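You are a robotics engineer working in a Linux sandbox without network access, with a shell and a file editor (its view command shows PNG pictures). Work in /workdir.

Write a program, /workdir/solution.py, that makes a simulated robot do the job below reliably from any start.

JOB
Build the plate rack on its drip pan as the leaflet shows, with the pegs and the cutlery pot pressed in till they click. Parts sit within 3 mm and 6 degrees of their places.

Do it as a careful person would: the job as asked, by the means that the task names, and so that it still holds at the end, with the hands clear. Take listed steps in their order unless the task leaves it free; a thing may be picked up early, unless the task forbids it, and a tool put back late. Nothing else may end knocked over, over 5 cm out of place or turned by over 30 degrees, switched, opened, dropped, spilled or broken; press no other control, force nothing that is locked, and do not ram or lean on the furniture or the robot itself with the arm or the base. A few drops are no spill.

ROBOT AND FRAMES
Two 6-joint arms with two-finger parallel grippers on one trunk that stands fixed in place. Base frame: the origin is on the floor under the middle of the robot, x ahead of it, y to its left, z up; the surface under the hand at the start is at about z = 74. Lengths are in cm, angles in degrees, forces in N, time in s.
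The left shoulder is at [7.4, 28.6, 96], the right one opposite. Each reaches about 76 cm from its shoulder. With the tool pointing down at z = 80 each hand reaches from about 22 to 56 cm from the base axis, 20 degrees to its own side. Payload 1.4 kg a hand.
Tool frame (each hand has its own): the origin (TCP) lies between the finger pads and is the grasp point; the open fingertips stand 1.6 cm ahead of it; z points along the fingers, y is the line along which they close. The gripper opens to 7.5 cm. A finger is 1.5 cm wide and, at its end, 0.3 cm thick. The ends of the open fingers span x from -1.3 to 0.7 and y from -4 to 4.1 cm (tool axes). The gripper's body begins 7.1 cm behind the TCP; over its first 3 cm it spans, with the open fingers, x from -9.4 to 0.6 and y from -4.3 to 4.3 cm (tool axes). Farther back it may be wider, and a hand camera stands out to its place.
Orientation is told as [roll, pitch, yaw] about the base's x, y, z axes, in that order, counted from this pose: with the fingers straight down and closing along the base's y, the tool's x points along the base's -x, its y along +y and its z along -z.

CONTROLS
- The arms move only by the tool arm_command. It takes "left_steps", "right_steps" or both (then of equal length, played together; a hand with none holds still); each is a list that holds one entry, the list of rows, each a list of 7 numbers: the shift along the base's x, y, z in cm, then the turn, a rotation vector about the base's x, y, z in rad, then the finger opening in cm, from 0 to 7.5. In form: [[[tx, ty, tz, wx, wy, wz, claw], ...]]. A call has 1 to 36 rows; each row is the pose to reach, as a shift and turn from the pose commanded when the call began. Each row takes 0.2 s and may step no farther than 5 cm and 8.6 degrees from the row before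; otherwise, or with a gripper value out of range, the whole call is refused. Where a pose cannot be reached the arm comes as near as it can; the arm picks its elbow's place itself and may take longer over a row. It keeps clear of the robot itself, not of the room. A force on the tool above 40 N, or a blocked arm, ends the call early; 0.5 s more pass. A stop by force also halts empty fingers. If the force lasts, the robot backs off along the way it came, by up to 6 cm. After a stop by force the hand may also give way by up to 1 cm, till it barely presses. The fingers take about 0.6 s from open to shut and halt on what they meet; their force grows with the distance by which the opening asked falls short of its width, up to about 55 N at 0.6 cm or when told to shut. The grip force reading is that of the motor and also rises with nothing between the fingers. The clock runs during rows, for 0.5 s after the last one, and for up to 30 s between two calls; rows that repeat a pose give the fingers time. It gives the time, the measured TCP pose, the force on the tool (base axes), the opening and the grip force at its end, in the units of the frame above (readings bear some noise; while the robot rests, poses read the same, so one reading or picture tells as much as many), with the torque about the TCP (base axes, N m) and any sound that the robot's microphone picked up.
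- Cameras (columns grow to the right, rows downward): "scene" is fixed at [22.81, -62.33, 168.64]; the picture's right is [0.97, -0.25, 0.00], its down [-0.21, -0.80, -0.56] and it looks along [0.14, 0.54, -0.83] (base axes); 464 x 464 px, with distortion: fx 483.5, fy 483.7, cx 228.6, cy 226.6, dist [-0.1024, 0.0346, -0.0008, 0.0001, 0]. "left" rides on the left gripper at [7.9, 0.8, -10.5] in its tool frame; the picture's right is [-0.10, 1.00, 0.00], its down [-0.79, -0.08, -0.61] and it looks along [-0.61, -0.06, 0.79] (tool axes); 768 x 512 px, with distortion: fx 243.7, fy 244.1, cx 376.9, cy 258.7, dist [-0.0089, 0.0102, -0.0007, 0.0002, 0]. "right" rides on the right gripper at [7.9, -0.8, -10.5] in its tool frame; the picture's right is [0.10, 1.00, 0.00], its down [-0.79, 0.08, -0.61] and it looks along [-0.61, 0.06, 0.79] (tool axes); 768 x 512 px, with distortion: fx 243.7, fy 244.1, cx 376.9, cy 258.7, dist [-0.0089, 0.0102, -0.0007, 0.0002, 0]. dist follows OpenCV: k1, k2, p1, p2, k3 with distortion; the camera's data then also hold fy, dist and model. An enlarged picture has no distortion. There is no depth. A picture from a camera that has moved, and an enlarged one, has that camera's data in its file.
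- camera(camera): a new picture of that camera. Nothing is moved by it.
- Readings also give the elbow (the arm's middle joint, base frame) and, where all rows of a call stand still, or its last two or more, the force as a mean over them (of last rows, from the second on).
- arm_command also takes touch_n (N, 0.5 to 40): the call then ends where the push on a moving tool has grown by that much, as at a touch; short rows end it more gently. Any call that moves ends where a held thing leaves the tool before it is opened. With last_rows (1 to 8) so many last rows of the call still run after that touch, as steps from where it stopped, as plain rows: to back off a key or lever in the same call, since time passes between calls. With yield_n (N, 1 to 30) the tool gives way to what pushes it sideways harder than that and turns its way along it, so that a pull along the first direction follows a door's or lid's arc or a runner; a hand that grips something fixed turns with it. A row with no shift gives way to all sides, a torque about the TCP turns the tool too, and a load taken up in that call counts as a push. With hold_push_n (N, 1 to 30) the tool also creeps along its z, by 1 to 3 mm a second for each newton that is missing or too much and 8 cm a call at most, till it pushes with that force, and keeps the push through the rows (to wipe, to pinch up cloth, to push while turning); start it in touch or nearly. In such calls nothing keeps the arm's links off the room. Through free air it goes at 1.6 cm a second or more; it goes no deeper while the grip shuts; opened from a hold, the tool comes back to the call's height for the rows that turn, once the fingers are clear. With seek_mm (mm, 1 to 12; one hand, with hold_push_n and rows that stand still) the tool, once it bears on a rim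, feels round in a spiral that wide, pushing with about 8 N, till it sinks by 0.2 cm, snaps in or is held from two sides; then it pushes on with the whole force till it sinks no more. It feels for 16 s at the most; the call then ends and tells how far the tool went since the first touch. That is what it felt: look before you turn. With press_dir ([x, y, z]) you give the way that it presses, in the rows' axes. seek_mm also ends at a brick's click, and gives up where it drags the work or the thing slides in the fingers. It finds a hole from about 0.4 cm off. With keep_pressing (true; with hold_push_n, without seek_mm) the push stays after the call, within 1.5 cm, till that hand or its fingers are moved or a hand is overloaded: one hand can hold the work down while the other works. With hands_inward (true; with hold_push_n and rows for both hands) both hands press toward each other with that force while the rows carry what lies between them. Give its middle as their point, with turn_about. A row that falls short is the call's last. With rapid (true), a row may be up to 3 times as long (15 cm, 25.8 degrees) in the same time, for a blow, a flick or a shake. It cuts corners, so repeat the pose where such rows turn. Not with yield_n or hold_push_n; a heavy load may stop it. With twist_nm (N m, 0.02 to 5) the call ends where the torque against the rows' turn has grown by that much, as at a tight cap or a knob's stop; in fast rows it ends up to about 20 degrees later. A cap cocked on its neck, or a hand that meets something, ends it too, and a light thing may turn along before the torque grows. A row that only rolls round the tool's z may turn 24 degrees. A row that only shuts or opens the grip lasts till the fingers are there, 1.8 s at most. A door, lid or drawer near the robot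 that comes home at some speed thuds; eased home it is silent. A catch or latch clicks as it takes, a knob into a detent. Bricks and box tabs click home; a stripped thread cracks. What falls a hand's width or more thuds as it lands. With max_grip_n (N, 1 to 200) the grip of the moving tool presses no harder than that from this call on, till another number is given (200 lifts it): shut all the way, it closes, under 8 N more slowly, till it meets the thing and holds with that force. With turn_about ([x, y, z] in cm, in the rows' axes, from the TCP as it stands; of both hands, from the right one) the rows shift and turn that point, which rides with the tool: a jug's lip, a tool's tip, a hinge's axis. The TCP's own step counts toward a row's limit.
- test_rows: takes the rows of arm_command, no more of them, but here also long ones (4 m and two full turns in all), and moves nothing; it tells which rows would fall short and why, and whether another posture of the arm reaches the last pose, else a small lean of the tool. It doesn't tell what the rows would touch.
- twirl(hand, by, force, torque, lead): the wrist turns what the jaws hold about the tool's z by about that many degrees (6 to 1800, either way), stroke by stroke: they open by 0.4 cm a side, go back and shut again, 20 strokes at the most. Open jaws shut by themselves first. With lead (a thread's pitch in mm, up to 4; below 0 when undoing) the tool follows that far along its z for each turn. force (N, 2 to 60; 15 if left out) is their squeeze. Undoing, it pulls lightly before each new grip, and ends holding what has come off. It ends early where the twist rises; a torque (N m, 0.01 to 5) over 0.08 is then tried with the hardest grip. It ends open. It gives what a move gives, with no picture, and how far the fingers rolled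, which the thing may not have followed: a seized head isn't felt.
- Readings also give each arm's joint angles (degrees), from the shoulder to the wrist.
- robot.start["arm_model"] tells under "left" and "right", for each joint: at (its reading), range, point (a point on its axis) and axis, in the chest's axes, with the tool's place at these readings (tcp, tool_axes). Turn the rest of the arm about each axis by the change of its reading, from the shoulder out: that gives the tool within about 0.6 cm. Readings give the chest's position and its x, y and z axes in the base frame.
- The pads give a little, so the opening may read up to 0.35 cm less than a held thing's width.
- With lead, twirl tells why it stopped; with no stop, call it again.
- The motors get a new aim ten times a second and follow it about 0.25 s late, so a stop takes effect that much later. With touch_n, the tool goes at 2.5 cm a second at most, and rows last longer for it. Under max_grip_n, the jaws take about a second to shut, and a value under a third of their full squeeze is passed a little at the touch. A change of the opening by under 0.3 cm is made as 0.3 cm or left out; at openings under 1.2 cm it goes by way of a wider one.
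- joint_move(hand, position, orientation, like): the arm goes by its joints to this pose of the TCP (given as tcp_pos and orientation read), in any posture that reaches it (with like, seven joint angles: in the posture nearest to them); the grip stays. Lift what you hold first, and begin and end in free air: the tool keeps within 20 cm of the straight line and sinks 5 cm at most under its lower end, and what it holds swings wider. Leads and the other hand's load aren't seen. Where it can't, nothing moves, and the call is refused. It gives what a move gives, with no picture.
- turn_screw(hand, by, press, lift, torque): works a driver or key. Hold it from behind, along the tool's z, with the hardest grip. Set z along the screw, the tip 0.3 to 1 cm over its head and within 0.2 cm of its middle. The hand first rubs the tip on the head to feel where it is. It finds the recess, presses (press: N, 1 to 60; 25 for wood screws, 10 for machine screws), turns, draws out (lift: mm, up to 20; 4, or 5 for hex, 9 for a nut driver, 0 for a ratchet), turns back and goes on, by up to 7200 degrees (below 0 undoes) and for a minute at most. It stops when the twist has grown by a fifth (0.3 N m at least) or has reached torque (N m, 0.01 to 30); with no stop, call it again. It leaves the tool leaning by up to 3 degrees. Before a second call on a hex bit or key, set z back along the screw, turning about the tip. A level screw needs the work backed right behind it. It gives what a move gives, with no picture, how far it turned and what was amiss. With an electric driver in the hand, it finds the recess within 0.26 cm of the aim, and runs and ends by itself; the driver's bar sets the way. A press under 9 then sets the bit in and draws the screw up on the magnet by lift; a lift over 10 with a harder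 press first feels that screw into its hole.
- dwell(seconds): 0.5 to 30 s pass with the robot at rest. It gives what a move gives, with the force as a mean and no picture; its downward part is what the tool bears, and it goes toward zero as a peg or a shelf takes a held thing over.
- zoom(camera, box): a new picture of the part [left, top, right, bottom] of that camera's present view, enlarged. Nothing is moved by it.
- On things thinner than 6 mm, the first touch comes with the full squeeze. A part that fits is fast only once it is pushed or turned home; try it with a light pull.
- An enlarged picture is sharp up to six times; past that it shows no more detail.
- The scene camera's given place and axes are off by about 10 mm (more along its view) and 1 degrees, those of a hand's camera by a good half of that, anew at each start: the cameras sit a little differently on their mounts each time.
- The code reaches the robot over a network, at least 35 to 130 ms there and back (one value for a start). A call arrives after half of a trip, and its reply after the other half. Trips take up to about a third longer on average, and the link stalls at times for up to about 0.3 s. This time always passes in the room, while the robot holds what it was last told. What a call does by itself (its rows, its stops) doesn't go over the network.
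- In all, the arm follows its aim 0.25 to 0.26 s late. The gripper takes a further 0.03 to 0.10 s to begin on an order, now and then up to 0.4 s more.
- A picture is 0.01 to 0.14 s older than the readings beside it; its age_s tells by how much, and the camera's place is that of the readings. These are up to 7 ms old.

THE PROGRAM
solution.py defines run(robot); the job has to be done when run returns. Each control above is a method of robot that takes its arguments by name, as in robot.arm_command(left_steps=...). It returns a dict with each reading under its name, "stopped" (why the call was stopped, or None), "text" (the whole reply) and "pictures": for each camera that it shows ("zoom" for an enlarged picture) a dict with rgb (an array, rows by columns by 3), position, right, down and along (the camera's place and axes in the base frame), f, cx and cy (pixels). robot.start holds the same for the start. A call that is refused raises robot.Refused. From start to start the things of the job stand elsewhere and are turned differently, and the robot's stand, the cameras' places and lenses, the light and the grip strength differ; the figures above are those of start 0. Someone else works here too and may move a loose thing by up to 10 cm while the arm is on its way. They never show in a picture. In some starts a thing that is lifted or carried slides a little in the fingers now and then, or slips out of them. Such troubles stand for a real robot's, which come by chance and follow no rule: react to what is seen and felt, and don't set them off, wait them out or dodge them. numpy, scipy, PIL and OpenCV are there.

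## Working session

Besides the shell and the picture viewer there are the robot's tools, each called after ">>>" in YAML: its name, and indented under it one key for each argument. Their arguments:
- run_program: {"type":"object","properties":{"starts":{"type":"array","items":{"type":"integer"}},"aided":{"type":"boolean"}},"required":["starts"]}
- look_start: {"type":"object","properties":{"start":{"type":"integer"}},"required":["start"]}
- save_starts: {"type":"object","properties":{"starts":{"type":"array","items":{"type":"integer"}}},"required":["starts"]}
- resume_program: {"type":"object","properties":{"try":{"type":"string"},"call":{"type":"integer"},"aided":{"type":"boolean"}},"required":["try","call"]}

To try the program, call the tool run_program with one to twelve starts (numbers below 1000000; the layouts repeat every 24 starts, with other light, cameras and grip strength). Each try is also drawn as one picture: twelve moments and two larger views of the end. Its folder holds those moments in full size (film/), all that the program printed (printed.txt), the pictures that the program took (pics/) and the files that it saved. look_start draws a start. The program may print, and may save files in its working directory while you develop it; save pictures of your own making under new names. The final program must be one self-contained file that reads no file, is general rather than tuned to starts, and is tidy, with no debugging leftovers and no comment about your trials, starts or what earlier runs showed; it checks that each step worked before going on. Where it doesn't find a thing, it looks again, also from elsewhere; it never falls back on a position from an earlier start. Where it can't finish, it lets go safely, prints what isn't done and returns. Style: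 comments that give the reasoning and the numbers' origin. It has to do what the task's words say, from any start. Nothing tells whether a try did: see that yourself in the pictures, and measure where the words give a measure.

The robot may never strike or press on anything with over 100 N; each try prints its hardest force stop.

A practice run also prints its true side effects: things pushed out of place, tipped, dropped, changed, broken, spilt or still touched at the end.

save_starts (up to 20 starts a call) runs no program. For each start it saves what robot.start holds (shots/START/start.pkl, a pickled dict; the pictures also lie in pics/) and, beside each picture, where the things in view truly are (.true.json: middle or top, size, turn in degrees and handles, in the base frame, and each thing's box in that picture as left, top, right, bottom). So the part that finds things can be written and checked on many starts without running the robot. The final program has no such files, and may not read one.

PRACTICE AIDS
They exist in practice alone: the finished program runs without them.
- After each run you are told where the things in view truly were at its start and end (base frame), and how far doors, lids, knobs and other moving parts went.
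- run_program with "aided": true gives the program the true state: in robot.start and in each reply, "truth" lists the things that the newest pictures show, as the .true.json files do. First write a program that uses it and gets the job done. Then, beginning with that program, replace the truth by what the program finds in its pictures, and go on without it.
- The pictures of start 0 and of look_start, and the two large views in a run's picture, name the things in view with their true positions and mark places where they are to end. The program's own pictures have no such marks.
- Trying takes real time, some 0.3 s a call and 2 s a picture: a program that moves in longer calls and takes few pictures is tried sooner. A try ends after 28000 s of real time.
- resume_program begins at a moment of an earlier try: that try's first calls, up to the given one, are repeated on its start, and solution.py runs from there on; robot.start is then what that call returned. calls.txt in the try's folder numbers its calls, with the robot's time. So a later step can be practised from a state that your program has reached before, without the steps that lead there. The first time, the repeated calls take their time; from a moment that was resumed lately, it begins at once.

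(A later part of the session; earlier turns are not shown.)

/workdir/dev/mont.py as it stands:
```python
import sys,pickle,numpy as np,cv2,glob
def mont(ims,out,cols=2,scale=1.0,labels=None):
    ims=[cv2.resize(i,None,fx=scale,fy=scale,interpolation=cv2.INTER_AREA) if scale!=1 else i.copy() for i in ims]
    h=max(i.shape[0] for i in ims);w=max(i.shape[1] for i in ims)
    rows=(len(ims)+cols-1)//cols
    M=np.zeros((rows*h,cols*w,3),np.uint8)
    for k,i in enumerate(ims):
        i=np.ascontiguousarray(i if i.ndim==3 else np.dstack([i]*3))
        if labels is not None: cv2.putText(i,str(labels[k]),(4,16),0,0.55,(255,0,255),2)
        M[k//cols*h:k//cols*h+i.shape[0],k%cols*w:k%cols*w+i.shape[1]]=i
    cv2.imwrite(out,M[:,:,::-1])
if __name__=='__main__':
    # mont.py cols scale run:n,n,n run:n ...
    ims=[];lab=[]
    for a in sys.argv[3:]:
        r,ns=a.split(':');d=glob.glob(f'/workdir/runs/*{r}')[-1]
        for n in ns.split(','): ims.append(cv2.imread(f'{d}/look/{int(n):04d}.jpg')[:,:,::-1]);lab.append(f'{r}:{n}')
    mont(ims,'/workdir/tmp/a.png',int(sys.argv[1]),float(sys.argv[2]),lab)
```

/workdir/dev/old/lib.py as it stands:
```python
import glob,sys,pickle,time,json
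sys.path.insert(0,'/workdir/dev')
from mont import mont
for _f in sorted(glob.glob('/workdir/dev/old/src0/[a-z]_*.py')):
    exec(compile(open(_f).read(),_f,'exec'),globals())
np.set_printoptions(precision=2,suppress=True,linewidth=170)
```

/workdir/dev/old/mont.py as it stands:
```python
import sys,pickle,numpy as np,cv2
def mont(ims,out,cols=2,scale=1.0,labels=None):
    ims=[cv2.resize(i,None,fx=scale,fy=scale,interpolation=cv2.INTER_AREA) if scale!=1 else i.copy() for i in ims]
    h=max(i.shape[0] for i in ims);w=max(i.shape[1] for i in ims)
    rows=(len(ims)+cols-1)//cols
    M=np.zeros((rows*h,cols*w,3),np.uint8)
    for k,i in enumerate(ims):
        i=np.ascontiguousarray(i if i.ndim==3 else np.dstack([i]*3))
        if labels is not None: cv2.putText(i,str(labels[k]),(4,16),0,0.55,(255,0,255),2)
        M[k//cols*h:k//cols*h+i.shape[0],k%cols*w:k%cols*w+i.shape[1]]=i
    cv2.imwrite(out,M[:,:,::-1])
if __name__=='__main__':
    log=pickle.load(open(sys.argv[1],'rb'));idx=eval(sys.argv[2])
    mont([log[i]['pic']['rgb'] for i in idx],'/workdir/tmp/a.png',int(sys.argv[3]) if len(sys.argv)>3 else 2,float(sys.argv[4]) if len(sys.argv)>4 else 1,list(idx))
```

>>> run_program:
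  starts: [24,26,28,29,30,34]
  aided: true

```text
start 24: the program ran to its end; ended at 1109 s after 750 calls; force stops 0; side effects: none; picture: runs/022_start24/film.png
truly, at the start (base frame, cm): drip pan middle [32.4, 5.2, 74.7], turned 178.0 degrees; rack foot middle [31.0, 22.2, 76.6], turned -90.0 degrees; rack foot middle [31.0, 27.4, 76.6], turned -90.0 degrees; plain rail middle [35.0, 32.8, 75.7], turned 0.0 degrees; plain rail middle [35.0, 38.4, 75.7], turned 0.0 degrees; green rail middle [36.8, 51.5, 75.4], turned -152.0 degrees; long peg middle [47.5, -22.0, 80.7], turned -90.0 degrees; long peg middle [47.5, -28.0, 80.7], turned -90.0 degrees; long peg middle [47.5, -34.0, 80.7], turned -90.0 degrees; long peg middle [47.5, -40.0, 80.7], turned -90.0 degrees; long peg middle [41.3, -22.0, 80.7], turned -90.0 degrees; long peg middle [41.3, -28.0, 80.7], turned -90.0 degrees; long peg middle [41.3, -34.0, 80.7], turned -90.0 degrees; long peg middle [41.3, -40.0, 80.7], turned -90.0 degrees; short peg middle [35.0, -22.0, 78.7], turned -90.0 degrees; short peg middle [35.0, -28.0, 78.7], turned -90.0 degrees
truly, at the end (base frame, cm): drip pan middle [32.4, 5.2, 74.7], turned 178.0 degrees; rack foot middle [20.5, 5.7, 76.2], turned -2.0 degrees; rack foot middle [44.5, 4.9, 76.2], turned 178.0 degrees; plain rail middle [32.8, 12.1, 77.5], turned -2.0 degrees; plain rail middle [32.6, 5.3, 77.5], turned -2.0 degrees; green rail middle [32.3, -1.5, 77.5], turned -2.0 degrees; long peg middle [35.1, 5.2, 83.0], turned -42.0 degrees; long peg middle [35.3, 12.0, 83.0], turned -32.0 degrees; long peg middle [30.1, 5.3, 83.0], turned -12.0 degrees; long peg middle [25.1, 5.5, 83.1], turned -21.0 degrees; long peg middle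 [40.3, 11.8, 83.0], turned -52.0 degrees; long peg middle [30.3, 12.1, 83.0], turned -31.0 degrees; long peg middle [25.3, 12.3, 83.0], turned -43.0 degrees; long peg middle [40.1, 5.0, 83.0], turned -32.0 degrees; short peg middle [24.9, -1.2, 81.0], turned -62.0 degrees; short peg middle [29.8, -1.4, 81.0], turned -52.0 degrees
front rail: the green rail and the pan did not show where expected
front rail: the pan did not show where expected
front rail: the pan did not show where expected
long peg in hole 1 of the back rail: the left arm finds no free way
long peg in hole 1 of the back rail: the left arm finds no free way
The rack is built.
end 750 calls 1109 s 38 min

start 26: the program ran to its end; ended at 954 s after 731 calls; force stops 0; side effects: none; picture: runs/022_start26/film.png
truly, at the start (base frame, cm): drip pan middle [45.2, 10.6, 74.7], turned -90.0 degrees; rack foot middle [30.8, 31.1, 76.6], turned 92.0 degrees; rack foot middle [35.1, 36.4, 76.6], turned -87.0 degrees; plain rail middle [44.0, 42.1, 75.7], turned 1.0 degrees; plain rail middle [44.4, 49.5, 75.7], turned 172.0 degrees; green rail middle [37.6, 63.9, 74.9], turned -23.0 degrees; long peg middle [53.7, -14.8, 80.7], turned -94.0 degrees; long peg middle [53.3, -20.8, 80.7], turned -94.0 degrees; long peg middle [52.9, -26.8, 80.7], turned -94.0 degrees; long peg middle [52.4, -32.8, 80.7], turned -94.0 degrees; long peg middle [47.5, -14.4, 80.7], turned -94.0 degrees; long peg middle [47.1, -20.4, 80.7], turned -94.0 degrees; long peg middle [46.7, -26.4, 80.7], turned -94.0 degrees; long peg middle [46.2, -32.4, 80.7], turned -94.0 degrees; short peg middle [41.2, -14.0, 78.7], turned -94.0 degrees; short peg middle [40.8, -19.9, 78.7], turned -94.0 degrees
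truly, at the end (base frame, cm): drip pan middle [45.2, 10.7, 74.7], turned -90.0 degrees; rack foot middle [45.2, 22.7, 76.2], turned 90.0 degrees; rack foot middle [45.1, -1.3, 76.2], turned -90.0 degrees; plain rail middle [52.0, 10.7, 77.5], turned -90.0 degrees; plain rail middle [45.1, 10.7, 77.5], turned 90.0 degrees; green rail middle [38.3, 10.8, 77.5], turned -90.0 degrees; long peg middle [45.1, 18.2, 83.0], turned -59.0 degrees; long peg middle [52.0, 8.2, 83.0], turned -70.0 degrees; long peg middle [52.0, 13.2, 83.0], turned -56.0 degrees; long peg middle [51.9, 3.2, 83.1], turned -50.0 degrees; long peg middle [52.0, 18.2, 83.1], turned -57.0 degrees; long peg middle [45.1, 13.2, 83.0], turned -59.0 degrees; long peg middle [45.1, 8.2, 83.0], turned -52.0 degrees; long peg middle [45.1, 3.2, 83.0], turned -50.0 degrees; short peg middle [38.3, 18.3, 81.0], turned -67.0 degrees; short peg middle [38.3, 13.2, 81.0], turned -48.0 degrees
left foot: the left foot is not seated
left foot: the left foot is not seated
The rack is built.
end 731 calls 954 s 34 min

start 28: the program ran to its end; ended at 836 s after 592 calls; force stops 0; side effects: none; picture: runs/022_start28/film.png
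truly, at the start (base frame, cm): drip pan middle [44.7, 15.5, 74.7], turned -85.0 degrees; rack foot middle [34.0, 36.3, 76.6], turned -89.0 degrees; rack foot middle [33.9, 41.5, 76.6], turned -89.0 degrees; plain rail middle [37.9, 46.9, 75.7], turned 1.0 degrees; plain rail middle [47.8, 70.3, 74.9], turned -2.0 degrees; green rail middle [41.2, 56.9, 75.7], turned 22.0 degrees; long peg middle [53.0, -7.4, 80.7], turned -85.0 degrees; long peg middle [53.5, -13.4, 80.7], turned -85.0 degrees; long peg middle [54.0, -19.4, 80.7], turned -85.0 degrees; long peg middle [54.5, -25.3, 80.7], turned -85.0 degrees; long peg middle [46.8, -7.9, 80.7], turned -85.0 degrees; long peg middle [47.3, -13.9, 80.7], turned -85.0 degrees; long peg middle [47.8, -19.9, 80.7], turned -85.0 degrees; long peg middle [48.3, -25.8, 80.7], turned -85.0 degrees; short peg middle [40.5, -8.4, 78.7], turned -85.0 degrees; short peg middle [41.0, -14.4, 78.7], turned -85.0 degrees
truly, at the end (base frame, cm): drip pan middle [44.7, 15.5, 74.7], turned -85.0 degrees; rack foot middle [43.7, 27.4, 76.2], turned -85.0 degrees; rack foot middle [45.7, 3.5, 76.2], turned -85.0 degrees; plain rail middle [51.4, 16.0, 77.5], turned -85.0 degrees; plain rail middle [58.5, -20.3, 76.6], turned -70.0 degrees; green rail middle [37.9, 14.9, 77.5], turned -85.0 degrees; long peg middle [51.2, 18.5, 83.1], turned -53.0 degrees; long peg middle [61.0, -11.3, 75.9], turned -80.0 degrees; long peg middle [62.9, -16.1, 75.7], turned -75.0 degrees; long peg middle [52.2, 8.5, 83.1], turned -45.0 degrees; long peg middle [50.8, 23.5, 83.0], turned -45.0 degrees; long peg middle [51.7, 13.5, 83.1], turned -47.0 degrees; long peg middle [50.4, -13.3, 75.4], turned -13.0 degrees; long peg middle [48.9,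 -25.2, 80.8], turned -83.0 degrees; short peg middle [40.5, -8.4, 78.7], turned -85.0 degrees; short peg middle [41.0, -14.4, 78.7], turned -85.0 degrees
long peg in hole 2 of the middle rail: the plain rail did not show where expected
long peg in hole 2 of the middle rail: the pan did not show where expected
long peg in hole 2 of the middle rail: the right arm finds no free way
long peg in hole 2 of the middle rail: the long peg did not show where expected
long peg in hole 2 of the middle rail: the long peg did not show where expected
long peg in hole 2 of the middle rail: the long peg did not show where expected
long peg in hole 2 of the middle rail: the long peg did not show where expected
Not done: long peg in hole 2 of the middle rail, long peg in hole 3 of the middle rail, long peg in hole 4 of the middle rail, short peg in hole 1 of the front rail, short peg in hole 2 of the front rail, short peg in hole 3 of the front rail, pot in hole 4 of the front rail
end 592 calls 836 s 27 min

start 29: the program ran to its end; ended at 1116 s after 792 calls; force stops 0; side effects: none; picture: runs/022_start29/film.png
truly, at the start (base frame, cm): drip pan middle [36.5, 6.0, 74.7], turned -90.0 degrees; rack foot middle [19.0, 9.9, 75.8], turned 162.0 degrees; rack foot middle [29.1, 32.3, 76.6], turned -91.0 degrees; plain rail middle [33.2, 37.6, 75.7], turned -1.0 degrees; plain rail middle [33.3, 43.2, 75.7], turned -1.0 degrees; green rail middle [33.4, 48.8, 75.7], turned -1.0 degrees; long peg middle [47.3, -16.4, 80.7], turned -90.0 degrees; long peg middle [47.3, -22.4, 80.7], turned -90.0 degrees; long peg middle [47.3, -28.4, 80.7], turned -90.0 degrees; long peg middle [47.4, -34.4, 80.7], turned -90.0 degrees; long peg middle [41.1, -16.4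, 80.7], turned -90.0 degrees; long peg middle [41.1, -22.4, 80.7], turned -90.0 degrees; long peg middle [41.1, -28.4, 80.7], turned -90.0 degrees; long peg middle [41.2, -34.4, 80.7], turned -90.0 degrees; short peg middle [34.8, -16.5, 78.7], turned -90.0 degrees; short peg middle [34.8, -22.5, 78.7], turned -90.0 degrees
truly, at the end (base frame, cm): drip pan middle [36.5, 6.0, 74.7], turned -90.0 degrees; rack foot middle [36.5, -6.0, 76.2], turned 90.0 degrees; rack foot middle [36.5, 18.0, 76.2], turned -90.0 degrees; plain rail middle [43.3, 6.1, 77.5], turned -90.0 degrees; plain rail middle [36.5, 6.0, 77.5], turned -90.0 degrees; green rail middle [29.7, 6.0, 77.5], turned -90.0 degrees; long peg middle [36.6, -1.5, 83.1], turned -70.0 degrees; long peg middle [36.5, 3.5, 83.0], turned -70.0 degrees; long peg middle [43.3, 8.6, 83.0], turned -51.0 degrees; long peg middle [36.5, 13.5, 83.0], turned -26.0 degrees; long peg middle [43.3, 13.6, 83.0], turned -62.0 degrees; long peg middle [43.3, -1.4, 83.0], turned -71.0 degrees; long peg middle [43.3, 3.6, 83.0], turned -60.0 degrees; long peg middle [36.5, 8.5, 83.0], turned -50.0 degrees; short peg middle [29.7, 13.5, 81.0], turned -50.0 degrees; short peg middle [29.7, 8.5, 81.0], turned -41.0 degrees
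right foot: the foot did not show where expected
right foot: the foot did not show where expected
right foot: the foot did not show where expected
right foot: the foot did not show where expected
pot in hole 4 of the front rail: the right arm fell short
pot in hole 4 of the front rail: row 1 steps farther than a row can; nothing moved
pot in hole 4 of the front rail: row 1 steps farther than a row can; nothing moved
pot in hole 4 of the front rail: row 1 steps farther than a row can; nothing moved
pot in hole 4 of the front rail: row 1 steps farther than a row can; nothing moved
pot in hole 4 of the front rail: row 1 steps farther than a row can; nothing moved
pot in hole 4 of the front rail: row 1 steps farther than a row can; nothing moved
pot in hole 4 of the front rail: row 1 steps farther than a row can; nothing moved
clearing off: row 1 steps farther than a row can; nothing moved
clearing off: row 1 steps farther than a row can; nothing moved
clearing off: row 1 steps farther than a row can; nothing moved
Not done: the hands could not be taken clear.
Not done: the whole rack
end 782 calls 1115 s 37 min

start 30: the program ran to its end; ended at 1762 s after 1303 calls; force stops 0; side effects: rack cup on the floor; picture: runs/022_start30/film.png
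truly, at the start (base frame, cm): drip pan middle [49.1, 6.5, 74.7], turned -98.0 degrees; rack foot middle [46.0, 27.2, 76.6], turned -90.0 degrees; rack foot middle [46.0, 32.4, 76.6], turned -90.0 degrees; plain rail middle [50.0, 37.8, 75.7], turned 0.0 degrees; plain rail middle [50.0, 43.4, 75.7], turned 0.0 degrees; green rail middle [49.7, 54.5, 74.9], turned 179.0 degrees; long peg middle [63.7, -16.9, 80.7], turned -88.0 degrees; long peg middle [63.9, -22.9, 80.7], turned -88.0 degrees; long peg middle [64.1, -28.9, 80.7], turned -88.0 degrees; long peg middle [64.3, -34.9, 80.7], turned -88.0 degrees; long peg middle [57.5, -17.1, 80.7], turned -88.0 degrees; long peg middle [57.7, -23.1, 80.7], turned -88.0 degrees; long peg middle [57.9, -29.1, 80.7], turned -88.0 degrees; long peg middle [58.1, -35.1, 80.7], turned -88.0 degrees; short peg middle [51.2, -17.3, 78.7], turned -88.0 degrees; short peg middle [51.4, -23.3, 78.7], turned -88.0 degrees
truly, at the end (base frame, cm): drip pan middle [49.1, 6.5, 74.7], turned -98.0 degrees; rack foot middle [47.4, -5.4, 76.2], turned -98.0 degrees; rack foot middle [51.0, 18.3, 76.2], turned -98.0 degrees; plain rail middle [55.9, 5.4, 77.5], turned -99.0 degrees; plain rail middle [49.2, 6.5, 77.5], turned -99.0 degrees; green rail middle [42.4, 7.4, 77.5], turned -99.0 degrees; long peg middle [50.3, 13.9, 83.0], turned -59.0 degrees; long peg middle [48.8, 4.0, 83.0], turned -61.0 degrees; long peg middle [49.6, 8.9, 83.0], turned -48.0 degrees; long peg middle [48.0, -1.0, 83.1], turned -45.0 degrees; long peg middle [56.2, 7.9, 83.1], turned -60.0 degrees; long peg middle [55.5, 3.0, 83.0], turned -71.0 degrees; long peg middle [57.0, 12.8, 83.0], turned -49.0 degrees; long peg middle [54.7, -2.0, 83.1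], turned -47.0 degrees; short peg middle [42.0, 4.9, 81.0], turned -50.0 degrees; short peg middle [42.8, 9.9, 81.0], turned -50.0 degrees
right foot: the right foot is not seated
pot in hole 4 of the front rail: the pot did not show where expected
pot in hole 4 of the front rail: no hand can bring a pot to its place
pot in hole 4 of the front rail: no hand can bring a pot to its place
pot in hole 4 of the front rail: no hand can bring a pot to its place
pot in hole 4 of the front rail: no hand can bring a pot to its place
pot in hole 4 of the front rail: no hand can bring a pot to its place
pot in hole 4 of the front rail: no hand can bring a pot to its place
Not done: pot in hole 4 of the front rail
end 1303 calls 1762 s 52 min

start 34: the program ran to its end; ended at 921 s after 690 calls; force stops 0; side effects: none; picture: runs/022_start34/film.png
truly, at the start (base frame, cm): drip pan middle [41.3, -4.3, 74.7], turned -93.0 degrees; rack foot middle [37.4, 17.7, 76.6], turned -87.0 degrees; rack foot middle [37.2, 22.9, 76.6], turned -87.0 degrees; plain rail middle [41.0, 28.5, 75.7], turned 3.0 degrees; plain rail middle [40.7, 34.1, 75.7], turned 3.0 degrees; green rail middle [43.6, 47.3, 75.4], turned -26.0 degrees; long peg middle [53.7, -28.8, 80.7], turned -91.0 degrees; long peg middle [53.6, -34.8, 80.7], turned -91.0 degrees; long peg middle [53.5, -40.8, 80.7], turned -91.0 degrees; long peg middle [53.4, -46.8, 80.7], turned -91.0 degrees; long peg middle [47.5, -28.8, 80.7], turned -91.0 degrees; long peg middle [47.4, -34.8, 80.7], turned -91.0 degrees; long peg middle [47.3, -40.7, 80.7], turned -91.0 degrees; long peg middle [47.2, -46.7, 80.7], turned -91.0 degrees; short peg middle [41.2, -28.7, 78.7], turned -91.0 degrees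; short peg middle [41.1, -34.7, 78.7], turned -91.0 degrees
truly, at the end (base frame, cm): drip pan middle [41.3, -4.3, 74.7], turned -93.0 degrees; rack foot middle [40.5, -16.4, 76.2], turned -93.0 degrees; rack foot middle [41.8, 7.6, 76.2], turned -93.0 degrees; plain rail middle [41.2, -4.4, 77.5], turned -93.0 degrees; plain rail middle [48.0, -4.7, 77.5], turned -93.0 degrees; green rail middle [34.3, -4.0, 77.5], turned -93.0 degrees; long peg middle [41.6, 3.1, 83.0], turned -43.0 degrees; long peg middle [40.8, -11.9, 83.0], turned -63.0 degrees; long peg middle [41.3, -1.9, 83.1], turned -53.0 degrees; long peg middle [41.1, -6.9, 83.0], turned -47.0 degrees; long peg middle [48.1, -2.2, 83.0], turned -63.0 degrees; long peg middle [47.8, -7.2, 83.0], turned -52.0 degrees; long peg middle [47.6, -12.2, 83.0], turned -52.0 degrees; long peg middle [48.3, 2.8, 83.0], turned -34.0 degrees; short peg middle [34.5, -1.5, 81.0], turned -41.0 degrees; short peg middle [34.7, 3.5, 81.0], turned -22.0 degrees
pot in hole 4 of the front rail: the right arm fell short
pot in hole 4 of the front rail: the right arm fell short
pot in hole 4 of the front rail: row 1 steps farther than a row can; nothing moved
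pot in hole 4 of the front rail: row 1 steps farther than a row can; nothing moved
pot in hole 4 of the front rail: row 1 steps farther than a row can; nothing moved
pot in hole 4 of the front rail: row 1 steps farther than a row can; nothing moved
pot in hole 4 of the front rail: row 1 steps farther than a row can; nothing moved
pot in hole 4 of the front rail: row 1 steps farther than a row can; nothing moved
pot in hole 4 of the front rail: row 1 steps farther than a row can; nothing moved
clearing off: row 1 steps farther than a row can; nothing moved
clearing off: row 1 steps farther than a row can; nothing moved
clearing off: row 1 steps farther than a row can; nothing moved
Not done: the hands could not be taken clear.
Not done: the whole rack
end 680 calls 920 s 32 min
```

View /workdir/runs/022_start24/film.png

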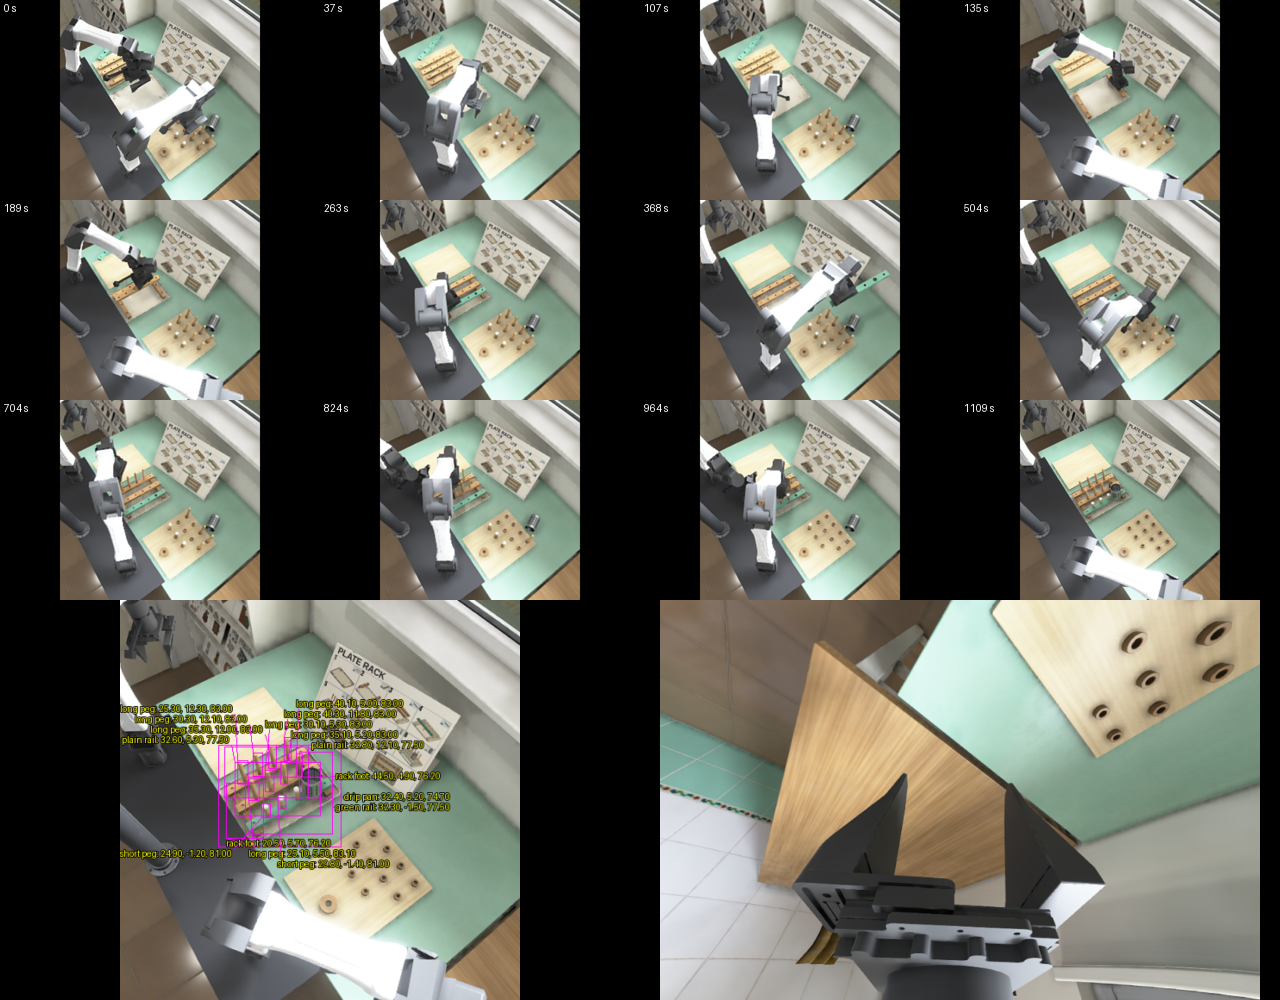

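```bash
cd /workdir; cp -r src tmp/src_022; for s in 24 26 28 29 30 34; do echo == $s; grep -E "press ->|back_off|recover|STOP|lose" runs/022_start$s/log.txt | cut -c1-170 | grep -v "heard: snap" | grep -v "press -> True"; grep -c "press -> True" runs/022_start$s/log.txt; done
```

```text
== 24
[178] t261 recover the green rail and the pan did not show where expected
[178] t261 lose pan
[220] t329 recover the pan did not show where expected
[220] t329 lose pan
[261] t393 recover the pan did not show where expected
[261] t393 lose pan
[439] t659 recover the left arm finds no free way
[441] t662 recover the left arm finds no free way
12
== 26
   back_off -> None [[0.2, -0.04, 0.75], [0.19, -0.06, 1.1]] tilt 1.3 F [-0.3  0.6 -1.2] 
[75] t110 recover the left foot is not seated
   back_off -> None [[0.39, -0.06, 0.71], [0.38, -0.12, 1.0]] tilt 1.0 F [ 0.3 -0.2 -2.3] 
[110] t144 recover the left foot is not seated
   back_off -> None [[0.45, -0.21, 1.59]] tilt 0.7 F [-0.5 -0.4 -0.4] 
12
== 28
   press -> False [[-0.57, -0.72, 1.08]] tilt 1.9 F [-5.4 -6.2  3.9] 
   back_off -> None [[-0.59, -0.8, 1.58]] tilt 2.1 F [-3.7 -5.  -1.7] 
[397] t531 recover the plain rail did not show where expected
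[397] t531 lose pan
[436] t593 recover the pan did not show where expected
[436] t593 lose pan
[473] t655 recover the right arm finds no free way
[489] t682 recover the long peg did not show where expected
[489] t682 lose long peg
[526] t737 recover the long peg did not show where expected
[526] t737 lose long peg
[573] t805 recover the long peg did not show where expected
[590] t829 recover None
5
== 29
[67] t108 recover the foot did not show where expected
[67] t108 lose foot
[106] t166 recover the foot did not show where expected
[106] t166 lose foot
[145] t227 recover the foot did not show where expected
[145] t227 lose foot
[189] t293 recover the foot did not show where expected
[189] t293 lose foot
   press -> False [[-0.03, 0.07, 1.05]] tilt 0.1 F [0.8 2.4 0.1] 
   back_off -> None [[0.06, 0.21, 1.53]] tilt 0.3 F [-1.2 -0.8 -1. ] 
  [778] STOP/SOUND None ["right hand out of reach, approached as far as the arm can: row 5 (row 5: the arm would meet the robot's body; short by 0.4 cm and 1.0 degrees)",
[781] t1110 recover row 1 steps farther than a row can; nothing moved
[781] t1110 recover row 1 steps farther than a row can; nothing moved
[781] t1110 recover row 1 steps farther than a row can; nothing moved
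[781] t1110 recover row 1 steps farther than a row can; nothing moved
[781] t1110 recover row 1 steps farther than a row can; nothing moved
[781] t1110 recover row 1 steps farther than a row can; nothing moved
[782] t1115 recover row 1 steps farther than a row can; nothing moved
[782] t1115 recover row 1 steps farther than a row can; nothing moved
12
== 30
   back_off -> None [[-0.04, 0.08, 0.75], [-0.04, 0.06, 0.85]] tilt 0.4 F [ 4.1 -3.2 -1.6] 
[97] t136 recover the right foot is not seated
  [239] STOP/SOUND None ['heard: thud, thud']
[641] t839 recover the pot did not show where expected
[641] t839 lose pot
[753] t999 recover no hand can bring a pot to its place
[863] t1154 recover no hand can bring a pot to its place
[973] t1308 recover no hand can bring a pot to its place
[1083] t1460 recover no hand can bring a pot to its place
[1193] t1611 recover no hand can bring a pot to its place
[1303] t1762 recover None
11
== 34
   back_off -> None [[0.15, -0.26, 1.08], [0.15, -0.22, 1.04]] tilt 0.4 F [-0.2 -0.3 -1.8] 
   back_off -> None [[0.14, -0.16, 1.1], [0.13, -0.18, 1.02]] tilt 0.3 F [ 0.2 -0.2 -1.9] 
   back_off -> None [[0.06, 0.15, 1.23], [0.05, 0.12, 0.85]] tilt 1.4 F [ 2.2 -4.2 -1.9] 
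   back_off -> None [[0.07, -0.22, 0.84], [0.08, -0.2, 0.83]] tilt 0.1 F [-0.6  1.7 -1.3] 
   back_off -> None [[-0.11, 0.0, 2.03], [-0.18, 0.01, 2.05]] tilt 0.6 F [ 4.7 -3.  -1.3] 
  [674] STOP/SOUND None ["right hand out of reach, approached as far as the arm can: row 5 (row 5: the arm would meet the robot's body; short by 0.5 cm and 1.0 degrees)"]
   press -> False [[-1.15, -0.56, -0.41]] tilt 2.4 F [ 3.1  4.2 13.8] 
  [676] STOP/SOUND None ["right hand out of reach, approached as far as the arm can: row 4 (row 4: the arm would meet the robot's body; short by 0.6 cm and 1.0 degrees)",
[679] t914 recover row 1 steps farther than a row can; nothing moved
[679] t914 recover row 1 steps farther than a row can; nothing moved
[679] t914 recover row 1 steps farther than a row can; nothing moved
[679] t914 recover row 1 steps farther than a row can; nothing moved
[679] t914 recover row 1 steps farther than a row can; nothing moved
[679] t914 recover row 1 steps farther than a row can; nothing moved
[680] t920 recover row 1 steps farther than a row can; nothing moved
[680] t920 recover row 1 steps farther than a row can; nothing moved
12
```

```bash
cd /workdir; dev/lg 022_start28 355 440 | cut -c1-220
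```

```text
  [355] look r RK+64/79:0.15 pa+77/85:0.05 st+73/65:0.06 lo*+88/85:0.03
   pick -> None inhand [ 0.02 -0.07  0.01 -0.08 -0.46 -0.18] w 1.15 
   fetch -> long peg  
[355] t490 fit long peg in hole 2 of the middle rail long peg
  [357] look r RK+74/63:0.16 gr+86/82:0.02 pl+81/78:0.04 pl+82/81:0.03 fo+78/78:0.06 pa+56/58:0.04 lo*+75/66:0.04
[357] t495 post_witness long peg in hole 2 of the middle rail long peg
   post_witness -> left [35.4 23.4 86.5]z[ 0.65 -0.4  -0.65] 
  [359] look l RK+77/73:0.12 gr+91/93:0.04 pl+81/82:0.03 pl+79/66:0.03 fo+58/58:0.07 st+72/80:0.08 lo*+69/63:0.14
  [361] look r RK+78/71:0.13 gr+85/82:0.03 pl+80/75:0.02 pl+85/81:0.01 fo+76/76:0.02 pa+67/76:0.02 lo*+70/62:0.02
  [362] look l RK+78/75:0.05 gr+90/92:0.03 pl+79/79:0.04 pl+79/65:0.05 fo+53/53:0.04 st+77/78:0.04 lo*+69/65:0.05
  [363] steer [-0.09 -0.26 -0.26] -> [0.1  0.11 0.28] F [2.2 1.6 0.2] play -0.14
  [364] look r RK+80/75:0.09 gr+87/81:0.02 pl+82/80:0.02 pl+84/81:0.02 fo+79/79:0.02 pa+68/76:0.02 lo*+68/57:0.01
  [365] look l RK+80/78:0.04 gr+91/92:0.02 pl+80/82:0.03 pl+81/68:0.03 fo+52/52:0.04 st+76/79:0.03 lo*+68/60:0.01
  [366] steer [0.13 0.06 0.31] -> [0.   0.06 0.28] F [-3.1 -4.2 -0.2] play -0.14
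  [367] look r RK+81/76:0.07 gr+87/80:0.03 pl+82/80:0.02 pl+85/80:0.01 fo+77/77:0.02 pa+70/79:0.01 lo*+68/54:0.01
  [368] look l RK+80/78:0.03 gr+91/92:0.02 pl+80/82:0.02 pl+80/67:0.02 fo+54/54:0.02 st+77/80:0.03 lo*+66/55:0.03
  [369] steer [0.04 0.04 0.33] -> [-0.13 -0.03 -0.07] F [-1.5 -1.1 -0.6] play 0.14
  [370] look r RK+80/76:0.03 gr+85/82:0.02 pl+81/79:0.02 pl+85/81:0.01 fo+78/78:0.02 pa+70/77:0.02 lo*+73/64:0.01
  [371] look l RK+80/78:0.03 gr+90/92:0.02 pl+80/82:0.02 pl+80/68:0.02 fo+53/53:0.02 st+76/78:0.02 lo*+67/60:0.02
  [372] steer [-0.14 -0.05 -0.06] -> [-0.06 -0.14 -0.09] F [0.5 0.8 1.7] play 0.14
  [373] look r RK+81/77:0.03 gr+87/82:0.01 pl+82/80:0.01 pl+84/81:0.00 fo+79/79:0.01 pa+73/81:0.02 lo*+72/64:0.01
  [374] look l RK+80/78:0.02 gr+91/92:0.02 pl+81/83:0.02 pl+80/68:0.02 fo+54/54:0.01 st+73/79:0.02 lo*+69/62:0.02
  [375] steer [-0.05 -0.15 -0.1 ] -> [ 0.01  0.03 -0.03] F [-1.9 -3.9 -0.2] play -0.14
  [376] look r RK+81/77:0.04 gr+87/82:0.02 pl+83/80:0.01 pl+84/81:0.01 fo+79/79:0.01 pa+71/78:0.01 lo*+70/59:0.01
  [377] look l RK+80/78:0.02 gr+91/93:0.02 pl+81/82:0.02 pl+80/68:0.02 fo+52/52:0.00 st+69/78:0.02 lo*+62/54:0.02
   line_up -> None [[0.03, 0.03, 1.62]] tilt 0.2 F [-1.9 -3.9 -0.2] 
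  [378] steer* [0.03 0.01 0.92] -> [-0.05  0.05  0.31] F [3.5 2.5 5.6] play -0.14
  [379] steer* [-0.05  0.05  0.64] -> [-0.04  0.06  0.55] F [-0.2 -0.9  8.5] play -0.04
  [380] look r RK+81/76:0.15 gr+87/82:0.02 pl+81/76:0.02 pl+84/79:0.01 fo+78/78:0.01 pa+69/77:0.02 lo*+71/61:0.01
  [381] look l RK+80/76:0.05 gr+90/91:0.03 pl+79/77:0.04 pl+80/65:0.04 fo+56/56:0.02 st+76/79:0.03 lo*+62/64:0.06
   lower -> True [[-0.0, 0.11, 1.02]] tilt 0.5 F [-0.2 -0.9  8.5] 
  [382] push 7 miss [ 0.02  0.09 -0.37  0.07  0.03  0.07] F [1.3 1.2 5.9]
  [383] look r RK+79/73:0.14 gr+87/83:0.02 pl+81/74:0.01 pl+84/77:0.01 fo+78/78:0.01 pa+67/76:0.01 lo*+73/59:0.02
  [384] look l RK+80/76:0.05 gr+90/91:0.03 pl+78/77:0.04 pl+81/66:0.04 fo+51/51:0.01 st+76/79:0.02 lo*+62/66:0.02
  [385] push 13 miss [-0.01  0.02 -0.4   0.03  0.22  0.08] F [0.3 1.1 8.1]
  [386] look r RK+79/73:0.05 gr+88/84:0.02 pl+81/70:0.01 pl+84/77:0.01 fo+70/70:0.01 pa+66/76:0.01 lo*+72/72:0.10
  [387] look l RK+80/76:0.04 gr+91/92:0.03 pl+79/76:0.03 pl+80/68:0.03 fo+58/58:0.02 st+71/76:0.02 lo*+61/60:0.04
  [388] push 18 miss [-0.05  0.   -0.26 -0.11  0.39 -0.05] F [ 0.9  1.  17.6]
  [389] look r RK+80/77:0.18 gr+88/85:0.01 pl+84/81:0.01 pl+84/76:0.01 fo+73/73:0.01 pa+68/78:0.01 lo*+76/76:0.00
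  [390] look l RK+80/78:0.05 gr+90/91:0.03 pl+79/78:0.04 pl+81/66:0.04 fo+59/59:0.03 st+73/77:0.03 lo*+49/23:1.72
  [391] steer* [-0.68 -1.    0.  ] -> [-0.41 -0.53 -0.04] F [-5.4 -6.2  3.9] play -0.14
  [391] push 0 miss [-0.41 -0.53 -0.04 -1.49  1.23 -0.06] F [-5.4 -6.2  3.9]
   press -> False [[-0.57, -0.72, 1.08]] tilt 1.9 F [-5.4 -6.2  3.9] 
  [392] steer [ 0.    0.   -0.57] -> [-0.01 -0.05 -0.08] F [-3.7 -5.  -1.7] play -0.04
   back_off -> None [[-0.59, -0.8, 1.58]] tilt 2.1 F [-3.7 -5.  -1.7] 
  [393] look r RK+57/58:0.14 gr+87/82:0.04 pl+77/70:0.26 pl+84/79:0.07 fo+77/77:0.03 pa+72/80:0.01 lo*+46/17:0.25
  [394] look l RK+41/38:0.03 gr+90/92:0.01 pl+79/66:0.28 pl+69/56:0.04 fo+56/56:0.02 st+55/47:0.03 lo*+64/80:1.53
  [395] steer [ 0.28  0.3  -1.59] -> [-0.14 -0.02 -0.44] F [ 5.5  7.6 -1.8] play 0.14
  [396] look r RK+58/59:0.17 gr+87/83:0.03 pl-6/4:0.03 pl+84/80:0.01 fo+66/66:0.01 pa+71/77:0.01 lo*+52/25:0.06
  [397] look r RK+59/58:0.15 gr+88/86:0.01 pl-8/7:0.04 pl+84/81:0.02 fo+65/65:0.01 pa+62/70:0.05 lo*+58/42:0.02
[397] t531 recover the plain rail did not show where expected
[397] t531 lose pan
[399] t535 survey
  [402] look l st+71/64:0.13 po+59/40:0.08
  [404] look l st+71/68:0.16 po+67/66:0.07
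  [406] look l st+71/67:0.13
  [408] look l st+79/78:0.09
  [410] look l st+72/67:0.12 po+62/38:0.10
  [412] look l st+80/76:0.11
  [414] look l 
  [416] look l 
  [419] look r st+70/64:0.18 po+50/37:0.06 lo*+55/32:0.66
  [421] look r st+66/66:0.17 po+54/54:0.10 lo*+66/46:0.46
  [423] look r st+45/40:0.03 po+41/66:0.18 lo*+60/38:0.15
  [425] look r st+51/44:0.05 lo*+65/40:0.06
  [427] look r st+56/46:0.10 po+72/88:0.08 lo*+61/34:0.13
  [429] look r st+57/55:0.02 lo*+67/44:0.03
  [431] look r st+69/79:0.07 lo*+60/45:0.03
  [433] look r st+65/63:0.08 lo*+58/34:0.01
   survey -> ..  
  find pan True [44.9 14.9 74. ]z[-0.  0.  1.] yaw 94 cpu 5
[433] t582 fetch long peg in hole 2 of the middle rail
   fetch -> long peg  
[433] t582 fit long peg in hole 2 of the middle rail long peg
  [435] look r RK-32/33:0.15 lo*+58/41:0.01
  [436] look r RK-30/32:0.15 lo*+59/42:0.01
[436] t593 recover the pan did not show where expected
[436] t593 lose pan
[436] t593 survey
  [439] look l st+71/67:0.06 po+57/33:0.06
```

```bash
cd /workdir; dev/lg 022_start30 215 250 | cut -c1-220; grep -E "find" runs/022_start30/log.txt | head -20
```

```text
  [215] look r RK+77/78:0.05 pl+81/79:0.03 pl+80/80:0.02 fo+63/63:0.02 lo*+73/61:0.02
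  [216] look l RK+83/84:0.05 pl+88/86:0.03 pl+87/87:0.04 pa+51/53:0.02 st+70/62:0.04 lo*+65/70:0.03
   line_up -> None [[0.02, -0.07, 1.57]] tilt 0.5 F [-1.2 -0.6  0.1] 
  [217] steer* [0.04 0.   0.86] -> [-0.   -0.02  0.06] F [1.8 1.6 4.4] play 0.14
  [218] steer* [-0.   -0.02  0.39] -> [-0.01 -0.01  0.36] F [2.1 0.7 5.6] play -0.11
  [219] steer* [-0.01 -0.01  0.69] -> [-0.02 -0.02  0.44] F [ 0.4 -0.1  5.8] play -0.11
  [220] steer* [-0.02 -0.02  0.77] -> [0.1  0.05 0.67] F [-0.8  0.2  6.2] play -0.12
  [221] look r RK+77/75:0.11 pl+80/79:0.01 pl+80/75:0.04 fo+59/59:0.04 lo*+77/51:0.05
  [222] look l RK+82/81:0.12 pl+87/84:0.07 pl+83/78:0.11 pa+51/53:0.03 st+70/62:0.08 lo*+58/54:0.13
   lower -> True [[0.07, 0.08, 0.57]] tilt 0.5 F [-0.8  0.2  6.2] 
  [223] push 7 miss [ 0.05  0.04 -0.01  0.33 -0.53  0.08] F [-0.5 -0.5  7.4]
  [224] look r RK+74/76:0.05 pl+79/79:0.01 pl+80/76:0.03 fo+55/55:0.03 lo*+79/57:0.08
  [225] look l RK+82/80:0.12 pl+88/84:0.07 pl+82/77:0.11 pa+56/61:0.03 st+70/63:0.08 lo*+56/51:0.04
  [226] STOP/SOUND None ['heard: snap']
  [226] push 13 miss [-0.05 -0.   -0.4   0.18 -0.5   0.3 ] F [ 3.1  2.8 10.6]
  [227] steer* [-0.02 -0.04  0.05] -> [ 0.03  0.01 -0.02] F [-4.4 -3.4  1. ] play -0.06
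  [227] push 0 miss [ 0.03  0.01 -0.02  0.16 -0.27  0.16] F [-4.4 -3.4  1. ]
   press -> True [[0.07, 0.04, -0.02]] tilt 0.3 F [-4.4 -3.4  1. ] 
   fit -> None [[0.07, 0.04, -0.02]] tilt 0.3 F  
[229] t316 fetch long peg in hole 2 of the back rail
[229] t316 choose long peg in hole 2 of the back rail
   choose -> (right long peg [0.  0.  7.5]z[-0.12  0.71 -0.69])  
[229] t316 pick right long peg [0.  0.  7.5]z[-0.12  0.71 -0.69]
  [232] look r RK+72/72:0.19 pl+77/70:0.07 pl+82/82:0.02 fo+66/66:0.02 pa+70/74:0.01 st+64/52:0.09 lo+72/56:0.05
  [234] look r RK+63/69:0.10 pl+82/84:0.10 fo+61/61:0.01 pa+63/67:0.05 st+64/49:0.02 lo+74/52:0.02
  [235] steer [-0.24  0.12  0.33] -> [0.01 0.06 0.1 ] F [-1.3 -0.4  1.5] play 0.14
  [238] look r RK+65/72:0.15 pl+83/83:0.06 pa+69/72:0.04 st+61/46:0.01 lo*+72/68:0.02
   pick -> None inhand [-0.04  0.07  0.1   0.25  0.2   0.05] w 1.16 
   fetch -> long peg  
[238] t331 fit long peg in hole 2 of the back rail long peg
  [239] STOP/SOUND None ['heard: thud, thud']
  [240] look r RK+74/73:0.11 gr+77/77:0.05 pl+83/78:0.03 pl+78/76:0.02 fo+76/76:0.06 pa+73/73:0.01 lo*+75/67:0.01
[240] t335 post_witness long peg in hole 2 of the back rail long peg
   post_witness -> left [48.1 15.1 86.7]z[ 0.55 -0.53 -0.65] 
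  [242] look l RK+85/87:0.16 pl+93/94:0.04 pl+86/85:0.03 st+67/58:0.08 lo*+59/58:0.12
  [244] look r RK+74/74:0.07 pl+85/82:0.03 pl+80/81:0.02 fo+63/63:0.02 pa+68/68:0.04 lo*+73/60:0.01
  [245] look l RK+85/87:0.07 pl+93/93:0.03 pl+85/83:0.05 st+68/58:0.04 lo*+74/71:0.11
  [246] steer [-0.14 -0.23  0.18] -> [0.15 0.09 0.23] F [-4.2 -3.9 -1. ] play -0.14
  [247] look r RK+74/74:0.05 pl+84/80:0.02 pl+79/81:0.01 fo+62/62:0.01 pa+65/65:0.02 lo*+75/63:0.01
  [248] look l RK+85/87:0.06 pl+93/94:0.03 pl+86/84:0.05 st+69/60:0.04 lo*+72/66:0.05
  [249] steer [0.15 0.07 0.25] -> [-0.04 -0.04 -0.14] F [2.2 2.6 0.8] play 0.01
  [250] look r RK+74/75:0.06 pl+86/83:0.04 pl+80/81:0.01 fo+62/62:0.01 pa+65/65:0.02 lo*+75/62:0.01
  find pan True [48.4  6.5 74. ]z[0. 0. 1.] yaw 82 cpu 5
  find stand True [ 51.2 -26.1  74. ]z[0. 0. 1.] yaw -88 cpu 10
  find green rail True [48.2 54.4 74.1]z[ 0.01 -0.    1.  ] yaw 179 cpu 5
  find plain rail True [48.9 37.9 74.8]z[0.01 0.   1.  ] yaw 1 cpu 6
  find plain rail True [48.9 43.5 74.8]z[ 0.01 -0.01  1.  ] yaw 1 cpu 5
  find foot True [45.2 27.3 74.7]z[0.   0.01 1.  ] yaw 1 cpu 5
  find foot True [45.2 32.5 74.7]z[ 0.   -0.01  1.  ] yaw 1 cpu 5
  find pot True [ 33.4 -18.1  77.6]z[ 0.79 -0.61  0.  ] yaw 21 cpu 2
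  find pot False [ 41.8 -26.4  76.2]z[0.02 0.01 1.  ]  cpu 1
  find pot False [ 41.8 -26.4  76.2]z[-0.01 -0.    1.  ]  cpu 1
  find pot False [ 41.7 -26.4  76.2]z[0. 0. 1.]  cpu 1
  find pot False [ 41.7 -26.4  76.2]z[0.01 0.   1.  ]  cpu 1
  find pot False [ 41.7 -26.4  76.2]z[-0.01 -0.    1.  ]  cpu 1
  find pot False [ 41.6 -26.4  76.2]z[0. 0. 1.]  cpu 1
  find pot False [ 41.6 -26.4  76.2]z[0.01 0.   1.  ]  cpu 2
  find pot False [ 41.6 -26.4  76.2]z[-0.01 -0.01  1.  ]  cpu 1
  find pot False [ 41.6 -26.4  76.2]z[0. 0. 1.]  cpu 1
  find pot False [ 41.6 -26.4  76.2]z[0.01 0.   1.  ]  cpu 1
  find pot False [ 41.6 -26.4  76.2]z[-0.01 -0.01  1.  ]  cpu 1
  find pot False [ 41.6 -26.4  76.2]z[0. 0. 1.]  cpu 1
```

View /workdir/runs/022_start30/film.png

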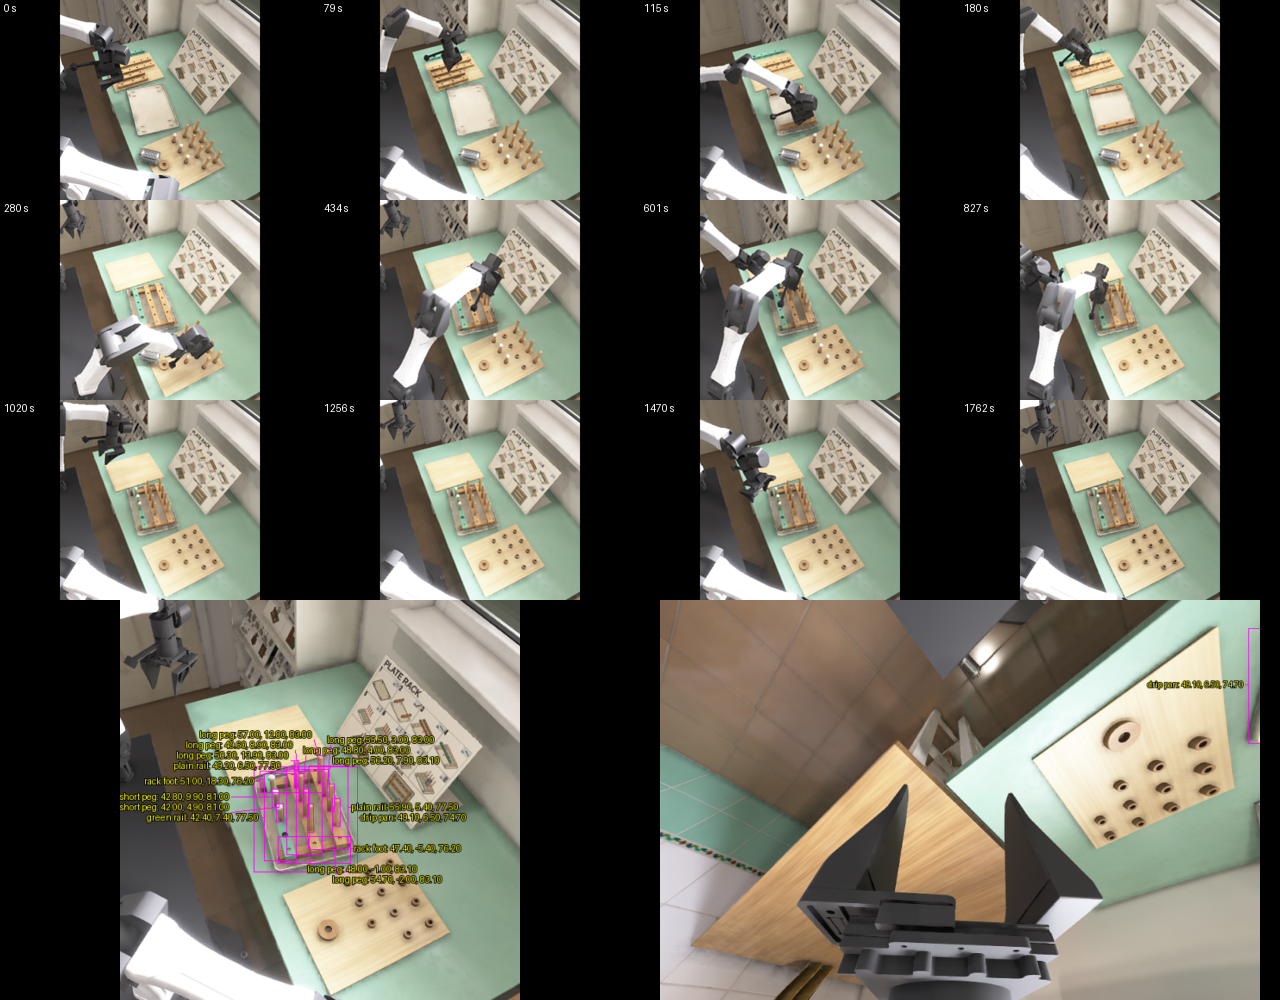

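```bash
cd /workdir; grep -nE "po[+-]" runs/022_start30/log.txt | cut -c1-160 | head -40; ls runs/022_start30/film; grep -E "thud|find pot" runs/021_start30/log.txt | head; grep -E "po[+-]" runs/021_start30/log.txt | cut -c1-160 | tail -5; cat dev/lib.py
```

```text
94:  [97] look l RK+60/66:0.24 fo+75/62:0.04 pa+62/71:0.03 st+61/53:0.06 fo+73/61:0.16 po+80/80:0.08
100:  [101] look r RK+58/64:0.10 fo+71/66:0.03 pa+58/66:0.06 st+64/56:0.07 fo+69/64:0.12 po+75/75:0.05
109:  [111] look r RK+66/67:0.06 fo+74/66:0.04 pa+67/68:0.04 st+64/58:0.06 po+77/77:0.03 fo*+71/63:0.01
120:  [123] look r RK+57/65:0.16 fo+70/67:0.03 pa+60/65:0.02 st+62/56:0.02 fo+71/64:0.11 po+79/79:0.01
133:  [133] look l RK+61/66:0.31 fo+67/63:0.09 pa+65/68:0.06 st+59/51:0.11 po+61/61:0.02 pl*+75/82:0.03
134:  [135] look l RK+67/75:0.15 fo+72/69:0.04 pa+73/79:0.02 st+62/49:0.04 po+54/54:0.03 pl*+83/84:0.02
136:  [137] look l RK+69/74:0.07 fo+74/70:0.05 pa+72/79:0.02 st+63/51:0.01 po+58/59:0.01 pl*+83/84:0.01
144:  [144] look l RK+68/71:0.07 fo+74/69:0.06 pa+73/75:0.09 st+59/45:0.01 po+60/63:0.03 pl*+82/80:0.02
147:  [148] look l RK+67/71:0.59 fo+75/68:0.12 fo+72/66:0.13 pa+75/80:0.06 st+62/51:0.06 pl+86/88:0.28 po+50/44:0.03
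560:  [510] look r RK+69/65:0.06 pl+81/76:0.04 fo+74/74:0.13 pa+68/68:0.02 st+73/70:0.05 po-6/0:0.03 sh+58/46:0.03
603:  [548] look r RK+67/56:0.16 pl+76/76:0.03 pl+78/75:0.02 fo+71/71:0.06 pa+46/45:0.03 st+75/73:0.09 po-3/0:0.03 sh+60/50:0.03
605:  [551] look r RK+65/70:0.07 pl+78/73:0.04 fo+72/72:0.04 pa+69/72:0.01 st+70/68:0.06 po-1/0:0.02 sh+53/37:0.02
705:  [640] look r RK+69/69:0.17 gr+83/75:0.05 pl+78/73:0.02 pl+80/75:0.01 fo+53/53:0.04 pa+67/74:0.03 st+70/73:0.09 po-6/10:0.02
706:  [641] look r RK+70/69:0.10 gr+83/76:0.03 pl+77/73:0.01 pl+80/75:0.02 fo+54/54:0.05 pa+66/74:0.02 st+71/72:0.03 po-7/17:0.03
00_0s.png
01_79s.png
02_115s.png
03_180s.png
04_280s.png
05_434s.png
06_601s.png
07_827s.png
08_1020s.png
09_1256s.png
10_1470s.png
11_1762s.png
  find pot True [ 33.5 -17.8  77.6]z[ 0.8  -0.61  0.  ] yaw -40 cpu 3
  [838] look r st+59/56:0.15 po+70/51:0.03
  [842] look r st+65/59:0.03 po+58/58:0.05
  [844] look r st+60/56:0.15 po+63/33:0.04
  [846] look r st+58/53:0.09 po+73/69:0.07
  [850] look r st+57/50:0.09 po+67/67:0.10
import glob,sys,pickle,time,json,io,os
sys.path.insert(0,'/workdir/dev')
from mont import mont
for _f in sorted(glob.glob('/workdir/src/[a-z]_*.py')):
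    exec(compile(open(_f).read(),_f,'exec'),globals())
np.set_printoptions(precision=2,suppress=True,linewidth=190)
def loads(b, robot=None):
    class U(pickle.Unpickler):
        def persistent_load(s, p): return {'tap': lambda: robot, 'view': lambda: None, 'class': lambda: globals()[p[1]], 'shape': lambda: SHAPES[p[1]]}[p[0]]()
    return U(io.BytesIO(b)).load()
def rundir(r): return sorted(glob.glob(f'/workdir/runs/*{r}'))[-1]
def shot(r,n):
    D=pickle.load(open(f'{rundir(r)}/look/{n:04d}.pkl','rb'));D['pic']['rgb']=cv2.imdecode(D['pic']['rgb'],1);return D
Shape.ceiling=np.inf;Arm.tried=();Thing.collar=None
```

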